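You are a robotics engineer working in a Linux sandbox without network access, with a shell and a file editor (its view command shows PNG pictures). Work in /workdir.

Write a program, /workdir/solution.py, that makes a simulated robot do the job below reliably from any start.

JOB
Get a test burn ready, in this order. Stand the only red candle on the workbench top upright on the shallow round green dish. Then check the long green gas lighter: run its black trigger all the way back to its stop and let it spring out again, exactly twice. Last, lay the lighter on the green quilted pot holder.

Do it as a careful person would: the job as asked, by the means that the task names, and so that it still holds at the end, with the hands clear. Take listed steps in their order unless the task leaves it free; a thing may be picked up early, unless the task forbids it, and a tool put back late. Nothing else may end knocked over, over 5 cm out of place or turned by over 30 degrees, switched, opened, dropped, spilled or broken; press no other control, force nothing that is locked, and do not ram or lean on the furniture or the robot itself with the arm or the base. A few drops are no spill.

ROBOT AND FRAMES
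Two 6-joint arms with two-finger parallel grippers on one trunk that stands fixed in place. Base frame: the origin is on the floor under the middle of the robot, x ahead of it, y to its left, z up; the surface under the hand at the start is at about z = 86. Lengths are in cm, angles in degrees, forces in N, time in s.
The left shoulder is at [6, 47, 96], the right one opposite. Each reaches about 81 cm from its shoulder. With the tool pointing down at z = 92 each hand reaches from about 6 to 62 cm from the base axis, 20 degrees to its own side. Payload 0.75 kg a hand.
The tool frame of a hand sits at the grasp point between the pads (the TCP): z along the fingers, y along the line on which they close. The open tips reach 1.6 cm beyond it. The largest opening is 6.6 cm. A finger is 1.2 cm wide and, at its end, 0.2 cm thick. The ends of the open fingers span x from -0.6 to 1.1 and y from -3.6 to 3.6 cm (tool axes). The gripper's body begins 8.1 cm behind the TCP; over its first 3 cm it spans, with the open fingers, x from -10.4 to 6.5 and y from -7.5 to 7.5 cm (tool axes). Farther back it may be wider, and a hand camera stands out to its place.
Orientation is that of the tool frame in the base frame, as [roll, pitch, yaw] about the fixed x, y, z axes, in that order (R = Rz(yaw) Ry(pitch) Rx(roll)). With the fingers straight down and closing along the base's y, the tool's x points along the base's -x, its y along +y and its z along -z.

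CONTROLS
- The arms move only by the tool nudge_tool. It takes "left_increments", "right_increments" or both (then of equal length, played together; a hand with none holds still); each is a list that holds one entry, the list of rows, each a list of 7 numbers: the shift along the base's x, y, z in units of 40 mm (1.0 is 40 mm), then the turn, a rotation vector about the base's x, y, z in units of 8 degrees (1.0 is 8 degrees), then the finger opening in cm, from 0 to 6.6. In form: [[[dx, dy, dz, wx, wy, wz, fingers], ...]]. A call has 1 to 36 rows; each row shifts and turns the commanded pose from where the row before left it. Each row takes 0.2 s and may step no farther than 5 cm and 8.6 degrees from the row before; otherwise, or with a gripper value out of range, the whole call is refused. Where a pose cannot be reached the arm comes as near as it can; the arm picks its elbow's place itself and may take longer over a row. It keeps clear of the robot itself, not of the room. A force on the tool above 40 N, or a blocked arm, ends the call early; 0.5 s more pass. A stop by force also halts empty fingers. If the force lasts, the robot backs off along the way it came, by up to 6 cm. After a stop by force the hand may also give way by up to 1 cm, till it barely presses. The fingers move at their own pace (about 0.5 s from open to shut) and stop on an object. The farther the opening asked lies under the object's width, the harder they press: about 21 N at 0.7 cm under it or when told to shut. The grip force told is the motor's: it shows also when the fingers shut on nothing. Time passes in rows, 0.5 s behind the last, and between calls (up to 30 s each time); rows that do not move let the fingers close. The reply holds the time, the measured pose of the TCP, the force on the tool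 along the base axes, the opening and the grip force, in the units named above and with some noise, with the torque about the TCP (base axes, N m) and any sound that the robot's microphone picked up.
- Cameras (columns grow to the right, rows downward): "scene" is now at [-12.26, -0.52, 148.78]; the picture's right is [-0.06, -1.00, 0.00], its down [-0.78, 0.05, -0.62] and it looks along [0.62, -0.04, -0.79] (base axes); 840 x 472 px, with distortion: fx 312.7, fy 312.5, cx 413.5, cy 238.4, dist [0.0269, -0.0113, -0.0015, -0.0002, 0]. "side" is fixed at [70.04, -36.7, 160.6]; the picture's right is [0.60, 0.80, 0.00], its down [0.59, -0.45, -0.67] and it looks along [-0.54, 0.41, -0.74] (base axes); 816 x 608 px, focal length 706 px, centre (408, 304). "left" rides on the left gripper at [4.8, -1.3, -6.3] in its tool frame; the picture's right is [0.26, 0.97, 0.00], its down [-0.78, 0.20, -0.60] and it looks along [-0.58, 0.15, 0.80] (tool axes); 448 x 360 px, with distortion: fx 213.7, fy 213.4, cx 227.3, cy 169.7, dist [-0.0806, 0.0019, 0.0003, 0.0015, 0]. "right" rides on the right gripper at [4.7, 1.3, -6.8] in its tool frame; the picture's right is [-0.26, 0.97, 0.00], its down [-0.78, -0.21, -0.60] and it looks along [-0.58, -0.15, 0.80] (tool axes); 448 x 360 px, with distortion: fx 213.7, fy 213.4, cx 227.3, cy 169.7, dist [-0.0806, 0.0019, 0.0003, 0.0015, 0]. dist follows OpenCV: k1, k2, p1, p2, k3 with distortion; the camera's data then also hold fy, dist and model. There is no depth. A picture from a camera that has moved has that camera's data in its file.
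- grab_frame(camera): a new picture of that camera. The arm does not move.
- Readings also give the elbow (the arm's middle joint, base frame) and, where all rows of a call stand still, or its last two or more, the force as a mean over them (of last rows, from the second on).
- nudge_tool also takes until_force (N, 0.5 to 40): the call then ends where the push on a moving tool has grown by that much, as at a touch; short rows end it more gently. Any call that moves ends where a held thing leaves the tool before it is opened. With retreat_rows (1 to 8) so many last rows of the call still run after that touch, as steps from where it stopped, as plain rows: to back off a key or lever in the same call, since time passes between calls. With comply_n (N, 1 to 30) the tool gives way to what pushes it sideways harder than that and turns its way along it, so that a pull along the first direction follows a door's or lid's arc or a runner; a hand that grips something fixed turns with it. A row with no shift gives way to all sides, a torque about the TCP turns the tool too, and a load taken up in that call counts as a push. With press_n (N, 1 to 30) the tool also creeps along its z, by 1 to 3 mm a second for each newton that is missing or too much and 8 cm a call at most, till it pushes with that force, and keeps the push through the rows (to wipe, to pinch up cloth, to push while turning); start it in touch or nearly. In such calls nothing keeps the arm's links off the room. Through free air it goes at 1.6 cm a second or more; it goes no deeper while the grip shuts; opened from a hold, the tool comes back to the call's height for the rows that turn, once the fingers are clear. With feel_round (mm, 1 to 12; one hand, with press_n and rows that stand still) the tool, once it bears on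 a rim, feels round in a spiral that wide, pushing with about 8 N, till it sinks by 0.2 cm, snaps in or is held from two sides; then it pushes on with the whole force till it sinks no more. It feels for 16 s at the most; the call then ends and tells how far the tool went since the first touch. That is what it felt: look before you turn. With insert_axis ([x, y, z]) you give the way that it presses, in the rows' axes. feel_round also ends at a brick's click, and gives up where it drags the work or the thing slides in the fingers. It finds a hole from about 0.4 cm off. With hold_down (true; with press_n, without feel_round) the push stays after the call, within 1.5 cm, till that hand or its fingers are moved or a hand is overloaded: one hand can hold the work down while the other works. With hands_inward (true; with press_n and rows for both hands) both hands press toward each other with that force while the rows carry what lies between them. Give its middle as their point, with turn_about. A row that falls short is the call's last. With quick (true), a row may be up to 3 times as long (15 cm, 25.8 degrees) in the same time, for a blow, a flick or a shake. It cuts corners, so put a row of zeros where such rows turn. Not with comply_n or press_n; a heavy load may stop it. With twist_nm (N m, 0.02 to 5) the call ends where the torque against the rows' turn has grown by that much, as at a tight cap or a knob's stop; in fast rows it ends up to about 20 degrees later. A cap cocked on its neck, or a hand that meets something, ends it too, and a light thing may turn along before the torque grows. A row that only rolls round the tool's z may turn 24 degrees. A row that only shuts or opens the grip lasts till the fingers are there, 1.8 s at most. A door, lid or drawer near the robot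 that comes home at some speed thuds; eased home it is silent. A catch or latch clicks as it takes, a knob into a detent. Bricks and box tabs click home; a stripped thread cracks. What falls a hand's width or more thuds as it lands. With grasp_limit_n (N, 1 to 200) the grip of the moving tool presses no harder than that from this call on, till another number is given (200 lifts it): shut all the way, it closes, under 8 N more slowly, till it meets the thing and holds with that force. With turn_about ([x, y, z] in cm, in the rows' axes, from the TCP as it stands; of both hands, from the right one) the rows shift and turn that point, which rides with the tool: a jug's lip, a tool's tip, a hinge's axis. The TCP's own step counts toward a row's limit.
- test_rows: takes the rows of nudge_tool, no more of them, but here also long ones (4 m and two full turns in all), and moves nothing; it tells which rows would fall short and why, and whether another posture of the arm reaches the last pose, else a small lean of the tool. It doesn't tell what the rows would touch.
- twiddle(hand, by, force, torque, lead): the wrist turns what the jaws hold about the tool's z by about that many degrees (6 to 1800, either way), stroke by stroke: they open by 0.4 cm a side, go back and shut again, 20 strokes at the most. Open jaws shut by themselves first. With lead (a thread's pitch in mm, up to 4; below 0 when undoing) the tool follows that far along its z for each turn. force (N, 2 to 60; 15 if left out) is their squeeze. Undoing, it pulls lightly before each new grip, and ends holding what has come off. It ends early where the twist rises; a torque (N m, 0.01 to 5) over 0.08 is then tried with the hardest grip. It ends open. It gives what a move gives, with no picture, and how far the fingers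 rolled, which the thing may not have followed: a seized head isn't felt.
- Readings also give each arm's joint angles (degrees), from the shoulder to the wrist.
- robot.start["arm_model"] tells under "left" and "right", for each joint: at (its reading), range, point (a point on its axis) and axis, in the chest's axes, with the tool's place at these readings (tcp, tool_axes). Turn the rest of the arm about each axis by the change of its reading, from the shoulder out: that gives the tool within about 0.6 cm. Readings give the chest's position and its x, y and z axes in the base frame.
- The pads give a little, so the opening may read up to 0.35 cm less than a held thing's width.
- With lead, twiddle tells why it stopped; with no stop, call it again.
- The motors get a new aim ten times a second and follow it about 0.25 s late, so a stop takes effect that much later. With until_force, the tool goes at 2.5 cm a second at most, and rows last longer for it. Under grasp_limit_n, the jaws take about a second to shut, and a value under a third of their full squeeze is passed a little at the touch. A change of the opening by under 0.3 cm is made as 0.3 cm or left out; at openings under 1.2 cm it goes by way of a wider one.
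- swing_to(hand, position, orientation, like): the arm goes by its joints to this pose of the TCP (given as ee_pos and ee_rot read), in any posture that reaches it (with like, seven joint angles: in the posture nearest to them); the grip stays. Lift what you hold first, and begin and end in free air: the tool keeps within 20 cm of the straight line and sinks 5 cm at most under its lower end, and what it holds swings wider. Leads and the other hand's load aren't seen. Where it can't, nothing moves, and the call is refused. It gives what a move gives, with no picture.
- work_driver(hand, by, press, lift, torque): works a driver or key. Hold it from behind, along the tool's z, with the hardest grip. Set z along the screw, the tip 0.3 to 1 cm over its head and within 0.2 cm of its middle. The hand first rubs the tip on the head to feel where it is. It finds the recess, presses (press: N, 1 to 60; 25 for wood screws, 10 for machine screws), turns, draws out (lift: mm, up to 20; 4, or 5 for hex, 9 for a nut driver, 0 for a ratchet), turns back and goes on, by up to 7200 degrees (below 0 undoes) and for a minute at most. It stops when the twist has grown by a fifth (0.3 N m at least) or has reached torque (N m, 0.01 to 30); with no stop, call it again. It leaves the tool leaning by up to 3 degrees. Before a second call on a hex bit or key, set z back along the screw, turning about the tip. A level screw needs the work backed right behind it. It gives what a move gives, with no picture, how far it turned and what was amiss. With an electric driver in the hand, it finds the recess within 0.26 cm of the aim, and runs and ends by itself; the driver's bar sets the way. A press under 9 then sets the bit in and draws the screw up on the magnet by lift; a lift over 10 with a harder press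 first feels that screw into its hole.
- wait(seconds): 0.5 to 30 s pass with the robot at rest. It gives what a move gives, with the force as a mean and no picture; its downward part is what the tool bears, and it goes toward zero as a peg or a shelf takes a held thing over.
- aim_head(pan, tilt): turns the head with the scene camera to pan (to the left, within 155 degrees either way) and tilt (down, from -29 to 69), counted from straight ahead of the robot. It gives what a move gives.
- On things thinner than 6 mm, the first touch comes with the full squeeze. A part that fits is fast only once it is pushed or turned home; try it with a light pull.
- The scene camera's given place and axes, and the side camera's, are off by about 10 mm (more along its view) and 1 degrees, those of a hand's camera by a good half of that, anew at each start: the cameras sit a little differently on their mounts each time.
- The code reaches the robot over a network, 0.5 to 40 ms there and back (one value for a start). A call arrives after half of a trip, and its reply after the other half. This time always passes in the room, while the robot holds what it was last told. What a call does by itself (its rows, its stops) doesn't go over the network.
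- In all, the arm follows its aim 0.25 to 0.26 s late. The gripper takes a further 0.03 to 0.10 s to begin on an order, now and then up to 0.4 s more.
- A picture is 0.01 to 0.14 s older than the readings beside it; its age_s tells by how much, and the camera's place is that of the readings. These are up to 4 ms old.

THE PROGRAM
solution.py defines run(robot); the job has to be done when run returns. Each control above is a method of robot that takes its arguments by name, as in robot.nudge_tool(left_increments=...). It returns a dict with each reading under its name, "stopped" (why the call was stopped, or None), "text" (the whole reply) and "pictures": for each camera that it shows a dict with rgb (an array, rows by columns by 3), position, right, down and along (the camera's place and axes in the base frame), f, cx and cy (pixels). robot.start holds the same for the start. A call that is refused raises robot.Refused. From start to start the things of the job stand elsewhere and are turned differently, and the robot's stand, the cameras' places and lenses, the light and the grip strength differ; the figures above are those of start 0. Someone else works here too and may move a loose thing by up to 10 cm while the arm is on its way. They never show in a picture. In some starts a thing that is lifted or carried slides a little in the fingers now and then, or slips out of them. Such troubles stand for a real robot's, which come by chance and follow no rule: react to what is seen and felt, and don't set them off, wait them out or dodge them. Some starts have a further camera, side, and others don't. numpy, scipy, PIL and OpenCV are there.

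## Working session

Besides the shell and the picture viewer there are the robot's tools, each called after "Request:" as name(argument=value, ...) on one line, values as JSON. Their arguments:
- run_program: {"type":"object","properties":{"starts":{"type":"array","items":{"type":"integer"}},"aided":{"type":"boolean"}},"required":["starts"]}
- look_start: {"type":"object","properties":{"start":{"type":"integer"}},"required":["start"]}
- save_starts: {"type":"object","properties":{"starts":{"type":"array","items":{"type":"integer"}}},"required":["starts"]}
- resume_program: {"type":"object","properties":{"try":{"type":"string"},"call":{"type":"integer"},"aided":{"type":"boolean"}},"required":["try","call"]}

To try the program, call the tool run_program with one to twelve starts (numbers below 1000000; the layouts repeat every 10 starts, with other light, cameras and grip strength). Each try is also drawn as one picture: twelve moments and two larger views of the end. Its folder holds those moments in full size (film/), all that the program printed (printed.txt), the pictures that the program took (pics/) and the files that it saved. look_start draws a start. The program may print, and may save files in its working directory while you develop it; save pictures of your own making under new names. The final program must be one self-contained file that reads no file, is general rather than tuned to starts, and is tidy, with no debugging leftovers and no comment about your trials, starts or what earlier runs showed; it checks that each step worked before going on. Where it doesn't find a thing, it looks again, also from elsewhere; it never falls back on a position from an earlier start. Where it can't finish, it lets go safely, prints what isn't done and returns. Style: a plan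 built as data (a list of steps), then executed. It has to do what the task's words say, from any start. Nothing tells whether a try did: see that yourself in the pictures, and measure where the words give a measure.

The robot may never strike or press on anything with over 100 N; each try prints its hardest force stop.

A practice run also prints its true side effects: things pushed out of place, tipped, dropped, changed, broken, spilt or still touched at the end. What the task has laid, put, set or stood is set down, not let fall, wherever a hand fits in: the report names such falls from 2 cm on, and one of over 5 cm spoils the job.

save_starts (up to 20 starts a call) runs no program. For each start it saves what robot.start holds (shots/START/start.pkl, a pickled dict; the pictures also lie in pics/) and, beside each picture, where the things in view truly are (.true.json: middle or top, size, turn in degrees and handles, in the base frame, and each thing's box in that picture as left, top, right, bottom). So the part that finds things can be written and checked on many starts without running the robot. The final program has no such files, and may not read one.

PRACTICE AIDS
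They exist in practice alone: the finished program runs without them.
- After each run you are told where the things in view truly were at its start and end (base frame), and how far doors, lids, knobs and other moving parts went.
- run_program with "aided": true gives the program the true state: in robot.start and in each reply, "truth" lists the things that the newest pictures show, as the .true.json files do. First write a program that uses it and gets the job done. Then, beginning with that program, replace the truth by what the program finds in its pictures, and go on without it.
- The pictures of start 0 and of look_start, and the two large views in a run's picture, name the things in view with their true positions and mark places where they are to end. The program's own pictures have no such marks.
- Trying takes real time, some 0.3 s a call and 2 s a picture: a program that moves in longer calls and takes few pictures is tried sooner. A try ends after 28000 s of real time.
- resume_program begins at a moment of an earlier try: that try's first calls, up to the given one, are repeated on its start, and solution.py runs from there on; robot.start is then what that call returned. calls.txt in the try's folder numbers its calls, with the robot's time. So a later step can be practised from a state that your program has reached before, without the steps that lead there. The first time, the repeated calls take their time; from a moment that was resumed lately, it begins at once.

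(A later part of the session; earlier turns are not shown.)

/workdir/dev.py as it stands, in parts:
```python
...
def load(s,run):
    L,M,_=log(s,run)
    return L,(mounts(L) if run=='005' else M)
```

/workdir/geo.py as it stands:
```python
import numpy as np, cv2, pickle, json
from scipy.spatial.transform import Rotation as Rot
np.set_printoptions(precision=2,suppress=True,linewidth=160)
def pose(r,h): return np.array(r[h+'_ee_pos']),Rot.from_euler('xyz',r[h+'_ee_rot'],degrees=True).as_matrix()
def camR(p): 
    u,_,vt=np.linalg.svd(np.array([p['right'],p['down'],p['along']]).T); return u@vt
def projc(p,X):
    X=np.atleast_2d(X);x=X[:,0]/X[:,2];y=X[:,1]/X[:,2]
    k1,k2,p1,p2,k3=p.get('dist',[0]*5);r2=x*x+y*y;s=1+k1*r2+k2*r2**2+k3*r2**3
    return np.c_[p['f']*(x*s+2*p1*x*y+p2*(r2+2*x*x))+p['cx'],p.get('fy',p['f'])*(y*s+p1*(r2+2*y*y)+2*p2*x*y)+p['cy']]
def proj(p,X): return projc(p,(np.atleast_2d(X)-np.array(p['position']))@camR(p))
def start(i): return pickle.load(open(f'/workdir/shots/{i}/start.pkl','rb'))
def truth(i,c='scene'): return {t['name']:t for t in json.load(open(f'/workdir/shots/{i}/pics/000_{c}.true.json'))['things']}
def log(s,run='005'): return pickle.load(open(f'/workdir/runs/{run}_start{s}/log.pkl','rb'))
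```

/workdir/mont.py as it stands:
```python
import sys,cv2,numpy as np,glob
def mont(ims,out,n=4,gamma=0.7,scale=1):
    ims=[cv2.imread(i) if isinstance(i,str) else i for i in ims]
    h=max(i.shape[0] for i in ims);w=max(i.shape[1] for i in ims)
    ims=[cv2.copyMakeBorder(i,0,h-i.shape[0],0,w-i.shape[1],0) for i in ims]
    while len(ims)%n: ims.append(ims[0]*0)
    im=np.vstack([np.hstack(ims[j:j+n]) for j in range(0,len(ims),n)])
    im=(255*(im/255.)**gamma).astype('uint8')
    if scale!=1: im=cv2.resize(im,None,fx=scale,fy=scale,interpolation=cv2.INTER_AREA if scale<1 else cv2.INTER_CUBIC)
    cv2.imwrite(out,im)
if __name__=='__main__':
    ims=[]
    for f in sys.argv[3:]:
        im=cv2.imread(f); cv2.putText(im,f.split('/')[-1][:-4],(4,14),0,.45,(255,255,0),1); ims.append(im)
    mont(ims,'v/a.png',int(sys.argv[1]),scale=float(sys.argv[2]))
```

Request:
run_program(starts=[49,50,51,52,53,54,55,56,57,58,59,69], aided=false)

```text
start 49: the program ran to its end; ended at 145 s after 137 calls; force stops 1, the hardest at 40 N; side effects: none; picture: runs/019_start49/film.png
truly, at the start (base frame, cm): red candle middle [46.7, 9.1, 89.2], turned 27.0 degrees; candle dish middle [36.9, -13.8, 86.8], turned 168.0 degrees; lighter trigger middle [33.5, 7.6, 88.4], slid to -0.0 (shut 0.0, open 0.5); long gas lighter middle [34.5, 6.2, 87.0], turned -145.0 degrees; pot holder middle [42.5, 31.6, 86.6], turned 170.0 degrees; nail middle [57.7, 25.2, 90.2], turned -90.0 degrees; nail middle [57.7, 30.8, 90.2], turned -90.0 degrees; second mould cavity middle [57.7, 25.2, 87.1], slid to -0.0 (shut 0.0, open 0.0); first mould cavity middle [57.7, 30.8, 87.1], slid to -0.0 (shut 0.0, open 0.0); silicone candle mould middle [60.5, 28.0, 89.4],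 turned -90.0 degrees; nail middle [63.3, 25.2, 90.2], turned -90.0 degrees; wicked tealight cup middle [59.9, 13.5, 87.3], turned -90.0 degrees; nail middle [63.3, 30.8, 90.2], turned -90.0 degrees; fourth mould cavity middle [63.3, 25.2, 87.1], slid to -0.0 (shut 0.0, open 0.0); third mould cavity middle [63.3, 30.8, 87.1], slid to -0.0 (shut 0.0, open 0.0); wicked tealight cup middle [60.3, 7.7, 87.3], turned -90.0 degrees
truly, at the end (base frame, cm): red candle middle [36.4, -13.9, 89.7], turned 43.0 degrees; candle dish middle [36.9, -13.8, 86.8], turned 168.0 degrees; lighter trigger middle [42.7, 32.7, 89.5], slid to -0.0 (shut 0.0, open 0.5); long gas lighter middle [43.2, 31.1, 88.1], turned -160.0 degrees; pot holder middle [42.5, 31.6, 86.6], turned 170.0 degrees; enamel saucepan middle [65.6, 74.5, 90.4], turned 52.0 degrees; tool drawer middle [48.2, 69.7, 73.1], slid to 0.0 (shut 0.0, open 38.0)
truly, parts that move: lighter trigger slides from 0 (shut) to 5 (open) mm: -0 at the start, -0 to 5 on the way, -0 at the end; second mould cavity slides from 0 (shut) to 0 (open) mm: -0 at the start, -0 to -0 on the way, -0 at the end; first mould cavity slides from 0 (shut) to 0 (open) mm: -0 at the start, -0 to -0 on the way, -0 at the end; fourth mould cavity slides from 0 (shut) to 0 (open) mm: -0 at the start, -0 to -0 on the way, -0 at the end; third mould cavity slides from 0 (shut) to 0 (open) mm: -0 at the start, -0 to -0 on the way, -0 at the end; kitchen scale tare button slides from 0 (shut) to 2 (open) mm: -0 at the start, -0 to -0 on the way, -0 at the end; tool drawer slides from 0 (shut) to 380 (open) mm: 0 at the start, 0 to 0 on the way, 0 at the end; packing drawer slides from 0 (shut) to 380 (open) mm: 0 at the start, 0 to 0 on the way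, 0 at the end
Done.

start 50: the program ran to its end; ended at 168 s after 158 calls; force stops 0; side effects: none; picture: runs/019_start50/film.png
truly, at the start (base frame, cm): red candle middle [44.3, 0.7, 89.2], turned 28.0 degrees; candle dish middle [30.1, -22.3, 86.8], turned -102.0 degrees; lighter trigger middle [26.6, 0.3, 88.4], slid to -0.0 (shut 0.0, open 0.5); long gas lighter middle [26.0, 1.9, 87.0], turned 19.0 degrees; pot holder middle [32.0, 31.9, 86.6], turned 73.0 degrees; nail middle [52.7, 15.2, 90.2], turned -90.0 degrees; nail middle [52.7, 20.8, 90.2], turned -90.0 degrees; second mould cavity middle [52.7, 15.2, 87.1], slid to -0.0 (shut 0.0, open 0.0); first mould cavity middle [52.7, 20.8, 87.1], slid to -0.0 (shut 0.0, open 0.0); silicone candle mould middle [55.5, 18.0, 89.4], turned -90.0 degrees; wicked tealight cup middle [51.5, 8.6, 87.3], turned -90.0 degrees; nail middle [58.3, 15.2, 90.2], turned -90.0 degrees; nail middle [58.3, 20.8, 90.2], turned -90.0 degrees; kitchen scale tare button middle [49.1, -25.0, 87.9], slid to -0.0 (shut 0.0, open 0.2); wicked tealight cup middle [51.9, 2.8, 87.3], turned -90.0 degrees; fourth mould cavity middle [58.3, 15.2, 87.1], slid to -0.0 (shut 0.0, open 0.0)
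truly, at the end (base frame, cm): red candle middle [29.7, -22.7, 89.7], turned 27.0 degrees; candle dish middle [30.1, -22.3, 86.8], turned -102.0 degrees; lighter trigger middle [32.9, 32.4, 89.5], slid to -0.0 (shut 0.0, open 0.5); long gas lighter middle [31.8, 33.8, 88.1], turned 39.0 degrees; pot holder middle [32.0, 31.9, 86.6], turned 73.0 degrees; enamel saucepan middle [60.6, 64.5, 90.4], turned 52.0 degrees; tool drawer middle [43.2, 59.7, 73.1], slid to 0.0 (shut 0.0, open 38.0)
truly, parts that move: lighter trigger slides from 0 (shut) to 5 (open) mm: -0 at the start, -0 to 5 on the way, -0 at the end; second mould cavity slides from 0 (shut) to 0 (open) mm: -0 at the start, -0 to -0 on the way, -0 at the end; first mould cavity slides from 0 (shut) to 0 (open) mm: -0 at the start, -0 to -0 on the way, -0 at the end; kitchen scale tare button slides from 0 (shut) to 2 (open) mm: -0 at the start, -0 to -0 on the way, -0 at the end; fourth mould cavity slides from 0 (shut) to 0 (open) mm: -0 at the start, -0 to -0 on the way, -0 at the end; tool drawer slides from 0 (shut) to 380 (open) mm: 0 at the start, 0 to 0 on the way, 0 at the end; packing drawer slides from 0 (shut) to 380 (open) mm: 0 at the start, 0 to 0 on the way, 0 at the end; third mould cavity slides from 0 (shut) to 0 (open) mm: -0 at the start, -0 to -0 on the way, -0 at the end
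Done.

start 51: the program ran to its end; ended at 148 s after 148 calls; force stops 0; side effects: none; picture: runs/019_start51/film.png
truly, at the start (base frame, cm): red candle middle [35.8, -24.5, 89.2], turned -10.0 degrees; candle dish middle [24.5, -31.7, 86.8], turned -179.0 degrees; lighter trigger middle [33.2, -2.2, 88.4], slid to -0.0 (shut 0.0, open 0.5); long gas lighter middle [32.8, -3.9, 87.0], turned 167.0 degrees; pot holder middle [33.4, 30.0, 86.6], turned 10.0 degrees; kitchen scale tare button middle [42.0, -30.1, 87.9], slid to -0.0 (shut 0.0, open 0.2); kitchen scale middle [50.9, -25.0, 86.9], turned -93.0 degrees; wicked tealight cup middle [44.4, 3.5, 87.3], turned -90.0 degrees; wicked tealight cup middle [44.8, -2.3, 87.3], turned -90.0 degrees; wicked tealight cup middle [50.6, 3.5, 87.3], turned -90.0 degrees; wicked tealight cup middle [51.0, -2.3, 87.3], turned -90.0 degrees; silicone candle mould middle [55.5, 18.0, 89.4], turned -90.0 degrees; packing drawer middle [43.2, -0.1, 73.1], slid to 0.0 (shut 0.0, open 38.0)
truly, at the end (base frame, cm): red candle middle [24.9, -32.4, 89.7], turned -10.0 degrees; candle dish middle [24.5, -31.7, 86.8], turned -179.0 degrees; lighter trigger middle [33.5, 28.1, 89.4], slid to -0.0 (shut 0.0, open 0.5); long gas lighter middle [32.6, 26.7, 88.0], turned 146.0 degrees; pot holder middle [33.4, 30.0, 86.6], turned 10.0 degrees; enamel saucepan middle [60.6, 64.5, 90.4], turned 52.0 degrees; tool drawer middle [43.2, 59.7, 73.1], slid to 0.0 (shut 0.0, open 38.0); kitchen scale tare button middle [42.0, -30.1, 87.9], slid to -0.0 (shut 0.0, open 0.2)
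truly, parts that move: lighter trigger slides from 0 (shut) to 5 (open) mm: -0 at the start, -0 to 5 on the way, -0 at the end; kitchen scale tare button slides from 0 (shut) to 2 (open) mm: -0 at the start, -0 to -0 on the way, -0 at the end; packing drawer slides from 0 (shut) to 380 (open) mm: 0 at the start, 0 to 0 on the way, 0 at the end; tool drawer slides from 0 (shut) to 380 (open) mm: 0 at the start, 0 to 0 on the way, 0 at the end
Done.

start 52: the program ran to its end; ended at 141 s after 133 calls; force stops 0; side effects: none; picture: runs/019_start52/film.png
truly, at the start (base frame, cm): red candle middle [40.7, 1.6, 89.2], turned -141.0 degrees; candle dish middle [33.2, -22.9, 86.8], turned 177.0 degrees; lighter trigger middle [25.1, 18.3, 88.4], slid to -0.0 (shut 0.0, open 0.5); long gas lighter middle [26.1, 16.8, 87.0], turned -147.0 degrees; pot holder middle [31.5, 42.4, 86.6], turned 16.0 degrees; kitchen scale tare button middle [43.8, -20.0, 87.9], slid to -0.0 (shut 0.0, open 0.2); nail middle [52.7, 30.8, 90.2], turned -90.0 degrees; nail middle [52.7, 25.2, 90.2], turned -90.0 degrees; first mould cavity middle [52.7, 30.8, 87.1], slid to -0.0 (shut 0.0, open 0.0); silicone candle mould middle [55.5, 28.0, 89.4], turned -90.0 degrees; nail middle [58.3, 30.8, 90.2], turned -90.0 degrees; second mould cavity middle [52.7, 25.2, 87.1], slid to -0.0 (shut 0.0, open 0.0); nail middle [58.3, 25.2, 90.2], turned -90.0 degrees; kitchen scale middle [52.7, -15.0, 86.9], turned -93.0 degrees; third mould cavity middle [58.3, 30.8, 87.1], slid to -0.0 (shut 0.0, open 0.0); wicked tealight cup middle [46.2, 13.5, 87.3], turned -90.0 degrees
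truly, at the end (base frame, cm): red candle middle [33.0, -22.8, 89.7], turned -140.0 degrees; candle dish middle [33.2, -22.9, 86.8], turned 177.0 degrees; lighter trigger middle [32.4, 41.1, 89.4], slid to -0.0 (shut 0.0, open 0.5); long gas lighter middle [31.8, 39.6, 88.0], turned 158.0 degrees; pot holder middle [31.5, 42.4, 86.6], turned 16.0 degrees; enamel saucepan middle [60.6, 74.5, 90.4], turned 52.0 degrees; tool drawer middle [43.2, 69.7, 73.1], slid to 0.0 (shut 0.0, open 38.0); nail middle [52.7, 30.8, 90.2], turned -90.0 degrees
truly, parts that move: lighter trigger slides from 0 (shut) to 5 (open) mm: -0 at the start, -0 to 5 on the way, -0 at the end; kitchen scale tare button slides from 0 (shut) to 2 (open) mm: -0 at the start, -0 to -0 on the way, -0 at the end; first mould cavity slides from 0 (shut) to 0 (open) mm: -0 at the start, -0 to -0 on the way, -0 at the end; second mould cavity slides from 0 (shut) to 0 (open) mm: -0 at the start, -0 to -0 on the way, -0 at the end; third mould cavity slides from 0 (shut) to 0 (open) mm: -0 at the start, -0 to -0 on the way, -0 at the end; tool drawer slides from 0 (shut) to 380 (open) mm: 0 at the start, 0 to 0 on the way, 0 at the end; packing drawer slides from 0 (shut) to 380 (open) mm: 0 at the start, 0 to 0 on the way, 0 at the end; fourth mould cavity slides from 0 (shut) to 0 (open) mm: -0 at the start, -0 to -0 on the way, -0 at the end
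Done.

start 53: the program ran to its end; ended at 162 s after 150 calls; force stops 0; side effects: none; picture: runs/019_start53/film.png
truly, at the start (base frame, cm): red candle middle [46.4, 0.1, 89.2], turned 80.0 degrees; candle dish middle [31.6, -19.4, 86.8], turned 133.0 degrees; lighter trigger middle [37.3, -0.8, 88.4], slid to -0.0 (shut 0.0, open 0.5); long gas lighter middle [37.2, 0.9, 87.0], turned 2.0 degrees; pot holder middle [40.4, 42.5, 86.6], turned 29.0 degrees; kitchen scale tare button middle [47.9, -20.1, 87.9], slid to -0.0 (shut 0.0, open 0.2); wicked tealight cup middle [50.3, 13.5, 87.3], turned -90.0 degrees; wicked tealight cup middle [50.7, 7.7, 87.3], turned -90.0 degrees; kitchen scale middle [56.8, -15.0, 86.9], turned -93.0 degrees; wicked tealight cup middle [56.5, 13.5, 87.3], turned -90.0 degrees; wicked tealight cup middle [56.9, 7.7, 87.3], turned -90.0 degrees; nail middle [57.7, 25.2, 90.2], turned -90.0 degrees; second mould cavity middle [57.7, 25.2, 87.1], slid to -0.0 (shut 0.0, open 0.0); nail middle [57.7, 30.8, 90.2], turned -90.0 degrees; packing drawer middle [48.2, 9.9, 73.1], slid to 0.0 (shut 0.0, open 38.0); first mould cavity middle [57.7, 30.8, 87.1], slid to -0.0 (shut 0.0, open 0.0)
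truly, at the end (base frame, cm): red candle middle [31.9, -19.6, 89.7], turned 80.0 degrees; candle dish middle [31.6, -19.4, 86.8], turned 133.0 degrees; lighter trigger middle [41.3, 42.5, 89.5], slid to -0.0 (shut 0.0, open 0.5); long gas lighter middle [41.6, 44.2, 88.1], turned -10.0 degrees; pot holder middle [40.4, 42.5, 86.6], turned 29.0 degrees; enamel saucepan middle [65.6, 74.5, 90.4], turned 52.0 degrees; tool drawer middle [48.3, 69.7, 73.1], slid to 0.0 (shut 0.0, open 38.0)
truly, parts that move: lighter trigger slides from 0 (shut) to 5 (open) mm: -0 at the start, -0 to 5 on the way, -0 at the end; kitchen scale tare button slides from 0 (shut) to 2 (open) mm: -0 at the start, -0 to -0 on the way, -0 at the end; second mould cavity slides from 0 (shut) to 0 (open) mm: -0 at the start, -0 to -0 on the way, -0 at the end; packing drawer slides from 0 (shut) to 380 (open) mm: 0 at the start, 0 to 0 on the way, 0 at the end; first mould cavity slides from 0 (shut) to 0 (open) mm: -0 at the start, -0 to -0 on the way, -0 at the end; tool drawer slides from 0 (shut) to 380 (open) mm: 0 at the start, 0 to 0 on the way, 0 at the end
Done.

start 54: the program ran to its end; ended at 145 s after 134 calls; force stops 0; side effects: none; picture: runs/019_start54/film.png
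truly, at the start (base frame, cm): red candle middle [46.0, -10.9, 89.2], turned -139.0 degrees; candle dish middle [34.5, -24.4, 86.8], turned -19.0 degrees; lighter trigger middle [43.3, 6.2, 88.4], slid to -0.0 (shut 0.0, open 0.5); long gas lighter middle [41.6, 6.0, 87.0], turned 96.0 degrees; pot holder middle [33.6, 20.7, 86.6], turned -178.0 degrees; kitchen scale tare button middle [54.1, -31.0, 87.9], slid to -0.0 (shut 0.0, open 0.2); wicked tealight cup middle [56.9, -3.3, 87.3], turned -90.0 degrees; nail middle [57.7, 20.2, 90.2], turned -90.0 degrees; wicked tealight cup middle [56.5, 2.5, 87.3], turned -90.0 degrees; nail middle [57.7, 25.8, 90.2], turned -90.0 degrees; kitchen scale middle [63.0, -26.0, 86.9], turned -93.0 degrees; silicone candle mould middle [60.5, 23.0, 89.4], turned -90.0 degrees; wicked tealight cup middle [63.1, -3.3, 87.3], turned -90.0 degrees; nail middle [63.3, 20.2, 90.2], turned -90.0 degrees; packing drawer middle [48.2, 4.9, 73.1], slid to 0.0 (shut 0.0, open 38.0); wicked tealight cup middle [62.7, 2.5, 87.3], turned -90.0 degrees
truly, at the end (base frame, cm): red candle middle [33.8, -24.0, 89.7], turned -139.0 degrees; candle dish middle [34.5, -24.4, 86.8], turned -19.0 degrees; lighter trigger middle [33.9, 21.4, 89.4], slid to -0.0 (shut 0.0, open 0.5); long gas lighter middle [32.5, 20.3, 88.1], turned 128.0 degrees; pot holder middle [33.6, 20.7, 86.6], turned -178.0 degrees; enamel saucepan middle [65.6, 69.5, 90.4], turned 52.0 degrees; tool drawer middle [48.2, 64.7, 73.1], slid to 0.0 (shut 0.0, open 38.0); kitchen scale tare button middle [54.1, -31.0, 87.9], slid to -0.0 (shut 0.0, open 0.2)
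truly, parts that move: lighter trigger slides from 0 (shut) to 5 (open) mm: -0 at the start, -0 to 5 on the way, -0 at the end; kitchen scale tare button slides from 0 (shut) to 2 (open) mm: -0 at the start, -0 to -0 on the way, -0 at the end; packing drawer slides from 0 (shut) to 380 (open) mm: 0 at the start, 0 to 0 on the way, 0 at the end; tool drawer slides from 0 (shut) to 380 (open) mm: 0 at the start, 0 to 0 on the way, 0 at the end
Done.

start 55: the program ran to its end; ended at 148 s after 145 calls; force stops 0; side effects: none; picture: runs/019_start55/film.png
truly, at the start (base frame, cm): red candle middle [55.2, -7.0, 89.2], turned 96.0 degrees; candle dish middle [39.8, -18.0, 86.8], turned -97.0 degrees; lighter trigger middle [40.3, 11.4, 88.4], slid to -0.0 (shut 0.0, open 0.5); long gas lighter middle [41.5, 10.2, 87.0], turned -135.0 degrees; pot holder middle [42.5, 39.2, 86.6], turned -68.0 degrees; wicked tealight cup middle [55.5, 8.5, 87.3], turned -90.0 degrees; nail middle [62.7, 20.2, 90.2], turned -90.0 degrees; nail middle [62.7, 25.8, 90.2], turned -90.0 degrees; wicked tealight cup middle [55.9, 2.7, 87.3], turned -90.0 degrees; second mould cavity middle [62.7, 20.2, 87.1], slid to -0.0 (shut 0.0, open 0.0); first mould cavity middle [62.7, 25.8, 87.1], slid to -0.0 (shut 0.0, open 0.0); wicked tealight cup middle [61.7, 8.5, 87.3], turned -90.0 degrees; silicone candle mould middle [65.5, 23.0, 89.4], turned -90.0 degrees; nail middle [68.3, 20.2, 90.2], turned -90.0 degrees; wicked tealight cup middle [62.1, 2.7, 87.3], turned -90.0 degrees; nail middle [68.3, 25.8, 90.2], turned -90.0 degrees
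truly, at the end (base frame, cm): red candle middle [39.6, -17.6, 89.7], turned 83.0 degrees; candle dish middle [39.8, -18.0, 86.8], turned -97.0 degrees; lighter trigger middle [41.3, 39.1, 89.5], slid to -0.0 (shut 0.0, open 0.5); long gas lighter middle [41.0, 37.4, 88.1], turned 168.0 degrees; pot holder middle [42.5, 39.2, 86.6], turned -68.0 degrees; tool drawer middle [53.2, 64.7, 73.1], slid to 0.0 (shut 0.0, open 38.0); enamel saucepan middle [70.6, 69.5, 90.4], turned 52.0 degrees
truly, parts that move: lighter trigger slides from 0 (shut) to 5 (open) mm: -0 at the start, -0 to 5 on the way, -0 at the end; second mould cavity slides from 0 (shut) to 0 (open) mm: -0 at the start, -0 to -0 on the way, -0 at the end; first mould cavity slides from 0 (shut) to 0 (open) mm: -0 at the start, -0 to -0 on the way, -0 at the end; tool drawer slides from 0 (shut) to 380 (open) mm: 0 at the start, 0 to 0 on the way, 0 at the end; kitchen scale tare button slides from 0 (shut) to 2 (open) mm: -0 at the start, -0 to -0 on the way, -0 at the end; packing drawer slides from 0 (shut) to 380 (open) mm: 0 at the start, 0 to 0 on the way, 0 at the end; fourth mould cavity slides from 0 (shut) to 0 (open) mm: -0 at the start, -0 to -0 on the way, -0 at the end; third mould cavity slides from 0 (shut) to 0 (open) mm: -0 at the start, -0 to -0 on the way, -0 at the end
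Done.

start 56: the program ran to its end; ended at 170 s after 166 calls; force stops 0; side effects: none; picture: runs/019_start56/film.png
truly, at the start (base frame, cm): red candle middle [51.6, -20.7, 89.2], turned -87.0 degrees; candle dish middle [40.5, -13.6, 86.8], turned -83.0 degrees; lighter trigger middle [31.2, 3.6, 88.4], slid to -0.0 (shut 0.0, open 0.5); long gas lighter middle [30.3, 5.1, 87.0], turned 31.0 degrees; pot holder middle [39.7, 28.0, 86.6], turned 147.0 degrees; nail middle [57.7, 15.2, 90.2], turned -90.0 degrees; nail middle [57.7, 20.8, 90.2], turned -90.0 degrees; silicone candle mould middle [60.5, 18.0, 89.4], turned -90.0 degrees; wicked tealight cup middle [61.0, 3.5, 87.3], turned -90.0 degrees; wicked tealight cup middle [61.4, -2.3, 87.3], turned -90.0 degrees; packing drawer middle [48.2, -0.1, 73.1], slid to 0.0 (shut 0.0, open 38.0); wicked tealight cup middle [67.2, 3.5, 87.3], turned -90.0 degrees
truly, at the end (base frame, cm): red candle middle [40.8, -13.3, 89.7], turned -84.0 degrees; candle dish middle [40.5, -13.6, 86.8], turned -83.0 degrees; lighter trigger middle [40.3, 29.0, 89.5], slid to -0.0 (shut 0.0, open 0.5); long gas lighter middle [39.9, 30.6, 88.1], turned 11.0 degrees; pot holder middle [39.7, 28.0, 86.6], turned 147.0 degrees; enamel saucepan middle [65.6, 64.5, 90.4], turned 52.0 degrees; tool drawer middle [48.2, 59.7, 73.1], slid to 0.0 (shut 0.0, open 38.0)
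truly, parts that move: lighter trigger slides from 0 (shut) to 5 (open) mm: -0 at the start, -0 to 5 on the way, -0 at the end; packing drawer slides from 0 (shut) to 380 (open) mm: 0 at the start, 0 to 0 on the way, 0 at the end; tool drawer slides from 0 (shut) to 380 (open) mm: 0 at the start, 0 to 0 on the way, 0 at the end; kitchen scale tare button slides from 0 (shut) to 2 (open) mm: -0 at the start, -0 to -0 on the way, -0 at the end
Trying to stand the red candle on the dish: it slipped out of the fingers
Done.

start 57: the program ran to its end; ended at 163 s after 156 calls; force stops 0; side effects: none; picture: runs/019_start57/film.png
truly, at the start (base frame, cm): red candle middle [48.3, -2.6, 89.2], turned 32.0 degrees; candle dish middle [34.7, -17.4, 86.8], turned -122.0 degrees; lighter trigger middle [32.7, 2.1, 88.4], slid to -0.0 (shut 0.0, open 0.5); long gas lighter middle [32.2, 3.7, 87.0], turned 18.0 degrees; pot holder middle [44.2, 42.4, 86.6], turned -3.0 degrees; wicked tealight cup middle [56.5, 10.5, 87.3], turned -90.0 degrees; wicked tealight cup middle [56.9, 4.7, 87.3], turned -90.0 degrees; silicone candle mould middle [60.5, 28.0, 89.4], turned -90.0 degrees; wicked tealight cup middle [62.7, 10.5, 87.3], turned -90.0 degrees; packing drawer middle [48.2, 9.9, 73.1], slid to 0.0 (shut 0.0, open 38.0); wicked tealight cup middle [63.1, 4.7, 87.3], turned -90.0 degrees
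truly, at the end (base frame, cm): red candle middle [34.2, -17.8, 89.7], turned 30.0 degrees; candle dish middle [34.7, -17.4, 86.8], turned -122.0 degrees; lighter trigger middle [43.9, 41.1, 89.5], slid to -0.0 (shut 0.0, open 0.5); long gas lighter middle [42.8, 42.4, 88.1], turned 41.0 degrees; pot holder middle [44.2, 42.4, 86.6], turned -3.0 degrees; enamel saucepan middle [65.6, 74.5, 90.4], turned 52.0 degrees; tool drawer middle [48.2, 69.7, 73.1], slid to 0.0 (shut 0.0, open 38.0)
truly, parts that move: lighter trigger slides from 0 (shut) to 5 (open) mm: -0 at the start, -0 to 5 on the way, -0 at the end; packing drawer slides from 0 (shut) to 380 (open) mm: 0 at the start, 0 to 0 on the way, 0 at the end; tool drawer slides from 0 (shut) to 380 (open) mm: 0 at the start, 0 to 0 on the way, 0 at the end; kitchen scale tare button slides from 0 (shut) to 2 (open) mm: -0 at the start, -0 to -0 on the way, -0 at the end
Done.

start 58: the program ran to its end; ended at 149 s after 133 calls; force stops 0; side effects: none; picture: runs/019_start58/film.png
truly, at the start (base frame, cm): red candle middle [42.0, 9.7, 89.2], turned 126.0 degrees; candle dish middle [25.8, -15.7, 86.8], turned 128.0 degrees; lighter trigger middle [29.0, 5.4, 88.4], slid to -0.0 (shut 0.0, open 0.5); long gas lighter middle [28.1, 6.9, 87.0], turned 31.0 degrees; pot holder middle [32.3, 43.0, 86.6], turned 13.0 degrees; nail middle [52.7, 25.8, 90.2], turned -90.0 degrees; nail middle [52.7, 20.2, 90.2], turned -90.0 degrees; silicone candle mould middle [55.5, 23.0, 89.4], turned -90.0 degrees; nail middle [58.3, 25.8, 90.2], turned -90.0 degrees; kitchen scale tare button middle [49.1, -21.2, 87.9], slid to -0.0 (shut 0.0, open 0.2); nail middle [58.3, 20.2, 90.2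], turned -90.0 degrees; wicked tealight cup middle [51.5, 12.3, 87.3], turned -90.0 degrees; wicked tealight cup middle [51.9, 6.5, 87.3], turned -90.0 degrees; wicked tealight cup middle [57.7, 12.3, 87.3], turned -90.0 degrees; kitchen scale middle [58.0, -16.2, 86.9], turned -93.0 degrees; wicked tealight cup middle [58.1, 6.5, 87.3], turned -90.0 degrees
truly, at the end (base frame, cm): red candle middle [26.2, -16.4, 89.7], turned 155.0 degrees; candle dish middle [25.8, -15.7, 86.8], turned 128.0 degrees; lighter trigger middle [32.3, 41.2, 89.5], slid to -0.0 (shut 0.0, open 0.5); long gas lighter middle [30.8, 42.2, 88.1], turned 56.0 degrees; pot holder middle [32.3, 43.0, 86.6], turned 13.0 degrees; enamel saucepan middle [60.6, 69.5, 90.4], turned 52.0 degrees; tool drawer middle [43.2, 64.7, 73.1], slid to 0.0 (shut 0.0, open 38.0)
truly, parts that move: lighter trigger slides from 0 (shut) to 5 (open) mm: -0 at the start, -0 to 5 on the way, -0 at the end; kitchen scale tare button slides from 0 (shut) to 2 (open) mm: -0 at the start, -0 to -0 on the way, -0 at the end; tool drawer slides from 0 (shut) to 380 (open) mm: 0 at the start, 0 to 0 on the way, 0 at the end; packing drawer slides from 0 (shut) to 380 (open) mm: 0 at the start, 0 to 0 on the way, 0 at the end
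Done.

start 59: the program ran to its end; ended at 141 s after 131 calls; force stops 0; side effects: none; picture: runs/019_start59/film.png
truly, at the start (base frame, cm): red candle middle [46.7, 9.1, 89.2], turned 27.0 degrees; candle dish middle [36.9, -13.8, 86.8], turned 168.0 degrees; lighter trigger middle [33.5, 7.6, 88.4], slid to -0.0 (shut 0.0, open 0.5); long gas lighter middle [34.5, 6.2, 87.0], turned -145.0 degrees; pot holder middle [42.5, 31.6, 86.6], turned 170.0 degrees; nail middle [57.7, 25.2, 90.2], turned -90.0 degrees; nail middle [57.7, 30.8, 90.2], turned -90.0 degrees; silicone candle mould middle [60.5, 28.0, 89.4], turned -90.0 degrees; nail middle [63.3, 25.2, 90.2], turned -90.0 degrees; nail middle [63.3, 30.8, 90.2], turned -90.0 degrees; wicked tealight cup middle [60.3, 7.7, 87.3], turned -90.0 degrees; wicked tealight cup middle [59.9, 13.5, 87.3], turned -90.0 degrees; packing drawer middle [48.2, 9.9, 73.1], slid to 0.0 (shut 0.0, open 38.0); kitchen scale middle [66.4, -15.0, 86.9], turned -93.0 degrees; wicked tealight cup middle [66.5, 7.7, 87.3], turned -90.0 degrees
truly, at the end (base frame, cm): red candle middle [36.6, -13.7, 89.7], turned 41.0 degrees; candle dish middle [36.9, -13.8, 86.8], turned 168.0 degrees; lighter trigger middle [42.6, 32.6, 89.5], slid to -0.0 (shut 0.0, open 0.5); long gas lighter middle [43.1, 30.9, 88.1], turned -160.0 degrees; pot holder middle [42.5, 31.6, 86.6], turned 170.0 degrees; enamel saucepan middle [65.6, 74.5, 90.4], turned 52.0 degrees; tool drawer middle [48.2, 69.7, 73.1], slid to 0.0 (shut 0.0, open 38.0)
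truly, parts that move: lighter trigger slides from 0 (shut) to 5 (open) mm: -0 at the start, -0 to 5 on the way, -0 at the end; packing drawer slides from 0 (shut) to 380 (open) mm: 0 at the start, 0 to 0 on the way, 0 at the end; tool drawer slides from 0 (shut) to 380 (open) mm: 0 at the start, 0 to 0 on the way, 0 at the end; kitchen scale tare button slides from 0 (shut) to 2 (open) mm: -0 at the start, -0 to -0 on the way, -0 at the end
Done.

start 69: the program ran to its end; ended at 141 s after 133 calls; force stops 0; side effects: none; picture: runs/019_start69/film.png
truly, at the start (base frame, cm): red candle middle [46.7, 9.1, 89.2], turned 27.0 degrees; candle dish middle [36.9, -13.8, 86.8], turned 168.0 degrees; lighter trigger middle [33.5, 7.6, 88.4], slid to -0.0 (shut 0.0, open 0.5); long gas lighter middle [34.5, 6.2, 87.0], turned -145.0 degrees; pot holder middle [42.5, 31.6, 86.6], turned 170.0 degrees; nail middle [57.7, 25.2, 90.2], turned -90.0 degrees; nail middle [57.7, 30.8, 90.2], turned -90.0 degrees; second mould cavity middle [57.7, 25.2, 87.1], slid to -0.0 (shut 0.0, open 0.0); first mould cavity middle [57.7, 30.8, 87.1], slid to -0.0 (shut 0.0, open 0.0); silicone candle mould middle [60.5, 28.0, 89.4], turned -90.0 degrees; nail middle [63.3, 25.2, 90.2], turned -90.0 degrees; nail middle [63.3, 30.8, 90.2], turned -90.0 degrees; wicked tealight cup middle [59.9, 13.5, 87.3], turned -90.0 degrees; fourth mould cavity middle [63.3, 25.2, 87.1], slid to -0.0 (shut 0.0, open 0.0); third mould cavity middle [63.3, 30.8, 87.1], slid to -0.0 (shut 0.0, open 0.0); wicked tealight cup middle [60.3, 7.7, 87.3], turned -90.0 degrees
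truly, at the end (base frame, cm): red candle middle [36.5, -13.5, 89.7], turned 44.0 degrees; candle dish middle [36.9, -13.8, 86.8], turned 168.0 degrees; lighter trigger middle [42.5, 32.8, 89.5], slid to -0.0 (shut 0.0, open 0.5); long gas lighter middle [43.1, 31.2, 88.1], turned -158.0 degrees; pot holder middle [42.5, 31.6, 86.6], turned 170.0 degrees; enamel saucepan middle [65.6, 74.5, 90.4], turned 52.0 degrees; tool drawer middle [48.2, 69.7, 73.1], slid to 0.0 (shut 0.0, open 38.0)
truly, parts that move: lighter trigger slides from 0 (shut) to 5 (open) mm: -0 at the start, -0 to 5 on the way, -0 at the end; second mould cavity slides from 0 (shut) to 0 (open) mm: -0 at the start, -0 to -0 on the way, -0 at the end; first mould cavity slides from 0 (shut) to 0 (open) mm: -0 at the start, -0 to -0 on the way, -0 at the end; fourth mould cavity slides from 0 (shut) to 0 (open) mm: -0 at the start, -0 to -0 on the way, -0 at the end; third mould cavity slides from 0 (shut) to 0 (open) mm: -0 at the start, -0 to -0 on the way, -0 at the end; tool drawer slides from 0 (shut) to 380 (open) mm: 0 at the start, 0 to 0 on the way, 0 at the end; kitchen scale tare button slides from 0 (shut) to 2 (open) mm: -0 at the start, -0 to -0 on the way, -0 at the end; packing drawer slides from 0 (shut) to 380 (open) mm: 0 at the start, 0 to 0 on the way, 0 at the end
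Done.
```

```bash
cd /workdir && cat rep.py; python3 rep.py 019
```

```text
import sys,glob,re,numpy as np
def nums(s): return [float(x) for x in re.findall(r'-?\d+\.?\d*',s)]
for d in sorted(sum((glob.glob(f'runs/{r}_start*') for r in sys.argv[1:]),[]),key=lambda x:(x[:8],int(x.split('start')[1]))):
    L=open(d+'/out.txt').read().split('\n');st=[];cur=[];q={};carry=[0,0];rel=[];step=0;mx=0;other=[];pl=[];prev=None
    for l in L:
        w=l.split()
        if not w: continue
        if w[0]=='STEP': step=int('candle' not in l)
        if w[0]=='PLAN': pl.append(re.search('left|right',l)[0][0]+'%d/%d'%(float(w[w.index('lean')+1]),float(w[w.index('roll')+1])))
        if w[0]=='FIND': k=w[2][:4];q.setdefault(k,[]).append(0 if 'NONE' in l else float(w[w.index('q')+1]))
        if '|' not in l: continue
        a,b=l.split('|');A=nums(a);B=nums(b.split('STOP')[0]);F=np.linalg.norm(A[-4:-1]);press=w[1]=='stroke' and w[4][0]!='['
        if press: cur.append((A[2],F,B,'click' in l,'STOP' in l,A[-8]))
        else:
            mx=max(mx,F)
            if cur: st.append(cur);cur=[]
            if 'STOP' in l or 'heard' in l: other.append(w[0]+' '+w[1]+' '+('force' if 'force' in l else 'slip' if 'STOP' in l else '')+(l[l.index('heard'):] if 'heard' in l else ''))
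        if B and w[1]=='deliver': carry[step]=max(carry[step],B[2]-(87 if step else 89.2))
        if B and w[1].endswith('let_go/grip'): rel.append(round(prev[2]-B[2],1))
        prev=B
    s=''
    for c in st:
        ck=[x[0] for x in c if x[3]];full=[x[0] for x in c if x[2] and x[2][-1]>=.49]
        s+=' [c%s f%s e%d F%d%s'%(int(ck[0]) if ck else '-',int(full[0]) if full else '-',c[-1][0],max(x[1] for x in c),' STOP' if c[-1][4] else '')
        s+=(' d%.1f t%d]'%(np.linalg.norm(np.subtract(c[-1][2][:2],c[0][2][:2])),max(x[2][4] for x in c))) if c[0][2] else ' dz%.2f]'%(c[0][5]-min(x[5] for x in c))
    print(d[5:],' '.join(pl),s,'q',{k:(min(x for x in v+[1] if x),v.count(0)) if 0 in v else min(v) for k,v in q.items()},'carry',np.round(carry,1),'rel',rel,'Fmax %d'%mx,other,L[-2][6:])
019_start49 r48/0 l3/0 l3/0 l0/0  [c8 f- e15 F25 dz0.37] [c8 f- e15 F22 dz0.43] q {'dish': (0.89, 2), 'cand': 0.89, 'gas': 0.64, 'hold': 0.81} carry [0 0] rel [] Fmax 23 ['84 stroke force'] [1.0, 1.0]
019_start50 r32/0 r12/-131 r0/-125 r0/-125 l28/-8  [c12 f- e21 F30 dz0.51] [c12 f- e24 F34 dz0.42] q {'dish': 0.63, 'cand': 0.9, 'gas': (0.78, 1), 'hold': 0.79} carry [0 0] rel [] Fmax 24 [] [0.9736842105263158, 0.9868421052631579]
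019_start51 r16/0 r15/18 r12/21 l8/131  [c12 f- e21 F30 dz0.54] [c12 f- e21 F28 dz0.51] q {'dish': 0.58, 'cand': 0.79, 'gas': 0.63, 'hold': 0.84} carry [0 0] rel [] Fmax 28 [] [0.9605263157894737, 1.0]
019_start52 r24/0 l0/0 l0/0 l0/0  [c12 f- e24 F38 dz0.48] [c15 f- e24 F33 dz0.50] q {'dish': 0.84, 'cand': 0.82, 'gas': 0.62, 'hold': 0.85} carry [0 0] rel [] Fmax 23 [] [0.9868421052631579, 0.9868421052631579]
019_start53 r32/0 r16/0 l24/-32 l24/-32 l32/-38  [c12 f- e18 F27 dz0.47] [c12 f- e21 F29 dz0.48] q {'dish': 0.81, 'cand': 0.73, 'gas': 0.79, 'hold': 0.84} carry [0 0] rel [] Fmax 25 [] [0.9868421052631579, 0.9868421052631579]
019_start54 r16/0 l18/49 l21/52 l32/59  [c12 f- e21 F31 dz0.52] [c12 f- e21 F30 dz0.49] q {'dish': 0.73, 'cand': 0.76, 'gas': 0.64, 'hold': 0.85} carry [0 0] rel [] Fmax 23 [] [1.0, 0.9868421052631579]
019_start55 r40/0 l9/-1 l6/-2 l0/-1  [c8 f- e15 F25 dz0.41] [c8 f- e15 F25 dz0.41] q {'dish': (0.69, 1), 'cand': 0.78, 'gas': 0.66, 'hold': 0.88} carry [0 0] rel [] Fmax 30 [] [1.0, 1.0]
019_start56 r16/0 r16/0 r16/0 l9/1 l9/4 l12/0  [c12 f- e21 F31 dz0.45] [c12 f- e18 F26 dz0.56] q {'dish': 0.86, 'cand': 0.76, 'gas': 0.82, 'hold': 0.87} carry [0 0] rel [] Fmax 28 ['27 pick_up slip'] [1.0, 1.0]
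019_start57 r28/0 r36/0 l18/-14 l12/-10 l20/-16  [c12 f- e18 F28 dz0.46] [c12 f- e18 F30 dz0.48] q {'dish': 0.69, 'cand': 0.79, 'gas': 0.72, 'hold': 0.86} carry [0 0] rel [] Fmax 27 [] [1.0, 0.9868421052631579]
019_start58 r44/0 l0/1 l0/0 l0/1  [c8 f- e15 F24 dz0.41] [c12 f- e18 F28 dz0.42] q {'dish': 0.8, 'cand': 0.95, 'gas': 0.76, 'hold': 0.83} carry [0 0] rel [] Fmax 26 [] [1.0, 0.9473684210526315]
019_start59 r44/0 l3/2 l3/0 l0/2  [c8 f- e15 F23 dz0.32] [c8 f- e15 F23 dz0.40] q {'dish': 0.89, 'cand': 0.93, 'gas': 0.6, 'hold': 0.89} carry [0 0] rel [] Fmax 25 [] [1.0, 1.0]
019_start69 r48/0 l6/0 l3/0 l0/0  [c8 f- e15 F22 dz0.34] [c8 f- e15 F21 dz0.42] q {'dish': 0.65, 'cand': 0.94, 'gas': (0.85, 1), 'hold': 0.88} carry [0 0] rel [] Fmax 27 [] [1.0, 1.0]
```

```bash
cd /workdir && grep -n "" runs/019_start49/out.txt | awk -F: '{print substr($0,index($0,":")+1)}' | awk '/^6[0-9] |^7[0-9] |^8[0-9] |^9[0-2] |STEP/' | cut -c1-230; echo; grep -E "PLAN|FIND|STEP|FIT" runs/019_start50/out.txt | cut -c1-150 | sed -n 1,45p
```

```text
STEP stand the red candle on the dish
STEP work the trigger the first time
60 aim l 3  [33.86, 6.89, 91.23] [179.9, 3.2, 125.0] [1.6, -1.5, 6.6] 0.0 | 
61 aim l 1  [33.79, 6.9, 90.92] [179.9, 3.2, 125.0] [1.4, -1.0, 5.6] 0.0 | 
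62 stroke l 7 4 [33.68, 7.04, 90.16] [179.9, 2.8, 125.0] [3.2, -3.9, 9.6] 0.0 | 
63 stroke l 7 8 [33.67, 7.05, 89.95] [179.9, 2.5, 125.0] [-0.1, -0.2, 13.9] 0.0 |  heard: click
64 stroke l 7 12 [33.68, 7.03, 89.8] [-179.9, 2.3, 125.0] [-6.0, 7.6, 17.4] 0.0 | 
65 stroke l 7 15 [33.7, 7.01, 89.79] [-179.9, 1.9, 125.0] [-9.9, 13.5, 19.8] 0.0 | 
66 stroke l 7  [33.9, 6.75, 91.03] [-179.9, 1.6, 125.0] [-7.8, 9.7, -4.2] 0.0 | 
67 stroke l 3  [33.9, 6.81, 91.94] [179.9, 2.4, 125.0] [11.1, -17.5, 0.1] 0.0 | 
STEP work the trigger the second time
68 close_in l 7  [32.69, 8.57, 100.7] [179.8, 2.5, 124.5] [0.2, -1.7, -9.0] 6.57 | 
69 PIC 16 close_in left
70 close_in l 3  [33.62, 7.52, 98.79] [179.8, 5.4, 124.5] [0.3, -3.0, 5.9] 6.57 | 
71 close_in l 2  [33.8, 7.57, 96.42] [-179.8, 3.5, 124.9] [1.4, -2.0, 4.8] 6.57 | 
72 PIC 17 close_in left
73 close_in l 3  [34.17, 7.08, 93.42] [-179.8, 2.4, 124.9] [0.0, 1.1, 4.5] 6.57 | 
74 PIC 18 close_in left
75 close_in l 2  [34.2, 6.58, 92.02] [-179.9, 3.1, 124.8] [2.5, -1.9, 5.5] 6.57 | 
76 PIC 19 close_in left
77 grip l 1  [34.12, 6.6, 91.79] [179.9, 3.1, 124.7] [0.9, 0.3, 4.0] 0.0 | 
78 aim l 3  [34.07, 6.47, 91.24] [179.9, 3.4, 124.7] [2.0, -2.8, 6.0] 0.0 | 
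79 aim l 1  [33.97, 6.56, 90.87] [179.9, 3.0, 124.7] [-2.3, 3.8, 2.7] 0.0 | 
80 stroke l 7 4 [33.9, 6.67, 90.22] [179.9, 2.5, 124.7] [-0.4, 0.6, 8.4] 0.0 | 
81 stroke l 7 8 [33.9, 6.67, 89.89] [179.9, 2.3, 124.7] [-1.7, 1.4, 15.7] 0.0 |  heard: click
82 stroke l 7 12 [33.94, 6.64, 89.79] [179.9, 1.9, 124.7] [-5.7, 8.4, 17.3] 0.0 | 
83 stroke l 7 15 [33.95, 6.63, 89.79] [179.9, 2.0, 124.7] [-5.0, 6.6, 20.8] 0.0 | 
84 stroke l 7  [33.96, 6.53, 90.01] [179.7, 2.2, 124.7] [2.0, -2.7, 5.3] 0.06 | STOP stopped in row 3 (left hand): the force on the tool passed its limit at 40 N (the readings
85 stroke l 4  [33.81, 6.7, 91.13] [-179.9, 1.0, 124.7] [2.9, -5.3, -5.8] 0.0 | 
86 stroke l 3  [34.07, 6.42, 92.88] [-180.0, 2.9, 124.7] [2.0, -4.1, -6.3] 0.0 | 
STEP lay the lighter on the pot holder
87 locate/park/park l 6  [33.18, 7.69, 101.01] [-180.0, 3.0, 124.6] [0.7, -1.7, -8.0] 0.0 | 
88 locate/park/park l 17  [29.89, 66.03, 108.03] [-179.8, 2.8, 179.9] [-6.9, -7.5, -7.8] 6.59 | 
89 PIC 20 locate scene
90 PIC 21 locate scene
91 close_in l 19  [30.99, 12.29, 99.26] [179.6, -0.4, 125.3] [-8.0, 12.2, -5.1] 6.59 | 
92 close_in l 1  [30.85, 11.56, 99.25] [179.9, -0.3, 124.6] [-4.9, 8.7, -2.2] 6.59 | 
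STEP leave both in place with the hands clear

STEP stand the red candle on the dish
   FIND candle dish q 0.63 [32.96, -22.95, 86.0] x [1.0, 0.01, 0.0] z [-0.0, -0.0, 1.0] err 
   FIND red candle q 0.99 [47.97, 1.01, 88.6] x [1.0, 0.01, -0.0] z [0.0, 0.0, 1.0] err 
   PLAN red candle 8.84 right head 48.83 lean 32.0 roll 0.0 turn [0.0, 0.0, 0.0] [-15.01, -23.96, 0.0] [0.0, 0.0, 0.0]
   FIND red candle q 0.91 [44.39, -0.02, 88.27] x [1.0, -0.03, -0.02] z [0.02, -0.0, 1.0] err 
   FIT q 0.89 [0.25, -0.02, -0.18]
   FIT q 0.84 [0.2, 0.16, 0.22]
   FIT q 0.81 [0.06, 0.06, 0.09]
   FIT q 0.97 [-0.06, -0.12, 0.06]
   FIND candle dish q 1.0 [29.73, -23.15, 85.63] x [1.0, -0.06, -0.05] z [0.05, 0.03, 1.0] err 
   FIT q 0.92 [-0.03, -0.01, 0.04]
   FIND candle dish q 0.81 [30.12, -22.74, 85.62] x [1.0, 0.08, -0.05] z [0.04, 0.04, 1.0] err 
   FIND red candle q 0.9 [29.53, -23.27, 88.54] x [1.0, -0.03, -0.04] z [0.04, -0.01, 1.0] err 
   FIND candle dish q 0.96 [29.61, -23.2, 85.66] x [0.99, 0.09, -0.05] z [0.05, 0.03, 1.0] err 
STEP work the trigger the first time
   FIND long gas lighter q 0.96 [29.95, -2.88, 87.0] x [-0.33, 0.94, -0.0] z [-0.0, 0.0, 1.0] err 
   PLAN lighter 1.07 right head -70.68 lean 12.0 roll -131.93 turn [0.0, 0.0, 0.0] None None
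   FIND long gas lighter q 1.0 [27.79, -4.05, 86.75] x [-0.33, 0.94, -0.01] z [0.02, 0.01, 1.0] err 
   FIT q 1.0 [0.19, 0.11, 0.12]
   FIT q 0.27 [-0.25, 0.54, 0.14]
   FIND long gas lighter q 0.99 [31.92, -10.17, 86.67] x [-0.34, 0.94, -0.04] z [0.02, 0.04, 1.0] err 
   PLAN lighter 0.0 right head -70.29 lean 0.0 roll -125.14 turn [0.0, 0.0, 0.0] None None
   FIND long gas lighter q 1.0 [31.54, -10.38, 86.89] x [-0.34, 0.94, -0.02] z [0.05, 0.03, 1.0] err 
   FIT q 0.97 [0.05, 0.2, -0.27]
   FIT q 0.98 [0.12, 0.1, 0.21]
   FIT q 0.96 [0.0, 0.07, 0.01]
STEP work the trigger the second time
   PLAN lighter 0.0 right head -70.38 lean 0.0 roll -125.56 turn [0.0, 0.0, 0.0] None None
   FIND long gas lighter q 1.0 [31.52, -10.22, 86.64] x [-0.34, 0.94, -0.01] z [0.04, 0.03, 1.0] err 
   FIT q 1.0 [0.28, 0.27, 0.14]
   FIT q 0.99 [-0.01, 0.01, -0.11]
   FIT q 0.98 [0.04, 0.16, 0.01]
STEP lay the lighter on the pot holder
   FIND pot holder q 0.89 [35.64, 32.45, 86.0] x [0.21, 0.98, 0.0] z [-0.0, -0.0, 1.0] err 
   FIND long gas lighter q 0.99 [34.17, -9.17, 87.0] x [-0.34, 0.94, -0.0] z [-0.0, 0.0, 1.0] err 
   PLAN lighter 7.0 left head -70.31 lean 28.0 roll -8.16 turn [0.0, 0.0, 15.0] [3.31, 38.95, 0.0] [1.84, -2.66, -0.0]
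   FIND long gas lighter q 1.0 [31.86, -8.51, 85.83] x [-0.31, 0.95, 0.02] z [-0.01, -0.03, 1.0] err 
   FIT q 0.96 [-0.2, -0.28, 0.12]
   FIT q 0.94 [0.14, -0.02, 0.43]
   FIT q 0.97 [-0.07, 0.07, 0.03]
   FIT q 0.87 [-0.15, 0.26, -0.04]
   FIND pot holder q 0.91 [32.88, 32.21, 86.03] x [0.34, 0.94, -0.04] z [0.03, 0.03, 1.0] err 
   FIT q 0.87 [0.04, -0.04, -0.04]
   FIND pot holder q 0.87 [32.65, 31.95, 86.37] x [0.33, 0.94, 0.02] z [0.0, -0.02, 1.0] err 
   FIND long gas lighter NONE None
```

```bash
cd /workdir && grep -h "STOP" runs/*/out.txt | grep -v "left the" | cut -c1-260; grep -l "STOP.*force" runs/*/out.txt; sed -n 80,88p runs/019_start49/calls.txt; python3 - <<'E'
from dev import *
L,M=load(49,'019')
ims=[L[i]['p']['rgb'][:,:,::-1].copy() for i in (15,19,22)]
mont(ims,'v/a.png',3,gamma=.7,scale=1)
E
```

```text
STOP 68.4 [33.02, -1.06, 90.29] [-169.7, -10.2, -104.2] [-0.3, 0.6, 4.2] 0.0 0.0 stopped in row 1 (left hand): the force on the tool passed its limit at 40 N (the readings are from after the stop); the commanded pose is now the measured one 0.17 [33.0, -1.8, 8
STOP 71.6 [32.71, 2.03, 90.54] [178.9, 4.3, 107.9] [0.4, 0.4, 6.1] 0.08 2.0 stopped in row 1 (left hand): the force on the tool passed its limit at 40 N (the readings are from after the stop); the commanded pose is now the measured one 0.14 [32.9, 2.1, 88.3] [
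95 stroke l 7 27 [37.87, -1.57, 87.81] [167.8, 17.3, 84.9] [-1.1, 3.4, 2.1] 0.0 | [42.2, -0.4, 87.0] -11.0 0 -0.0 STOP stopped in row 3 (left hand): the force on the tool passed its limit at 65 N (the readings
49 deliver r 4  [30.48, -16.73, 95.41] [-108.0, -78.0, -111.1] [-2.9, -3.3, 4.2] 3.6 | [31.5, -18.5, 95.8] 114.0 13 -0.0 STOP stopped in row 4 (right hand): the force on the tool passed its limit at 40 N (the reading
51 deliver r 3  [30.3, -16.75, 95.55] [-104.3, -78.7, -114.9] [-7.8, 2.5, 32.0] 3.6 | [31.3, -18.5, 96.0] 114.0 13 -0.0 STOP stopped in row 2 (right hand): the force on the tool passed its limit at 47 N (the reading
53 deliver r 3  [30.26, -16.73, 95.57] [-103.6, -78.6, -115.6] [-0.6, -0.9, 0.9] 3.6 | [31.3, -18.5, 96.0] 114.0 13 -0.0 STOP stopped in row 2 (right hand): the force on the tool passed its limit at 41 N (the reading
84 stroke l 7  [33.96, 6.53, 90.01] [179.7, 2.2, 124.7] [2.0, -2.7, 5.3] 0.06 | STOP stopped in row 3 (left hand): the force on the tool passed its limit at 40 N (the readings
runs/005_start1/out.txt
runs/005_start7/out.txt
runs/010_start3/out.txt
runs/011_start13/out.txt
runs/019_start49/out.txt
80 85.9 s nudge_tool
81 87.8 s nudge_tool
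82 89.8 s nudge_tool
83 91.7 s nudge_tool
84 92.7 s nudge_tool
85 94.1 s nudge_tool
86 95.2 s nudge_tool
87 97.0 s nudge_tool
88 100.9 s nudge_tool
```

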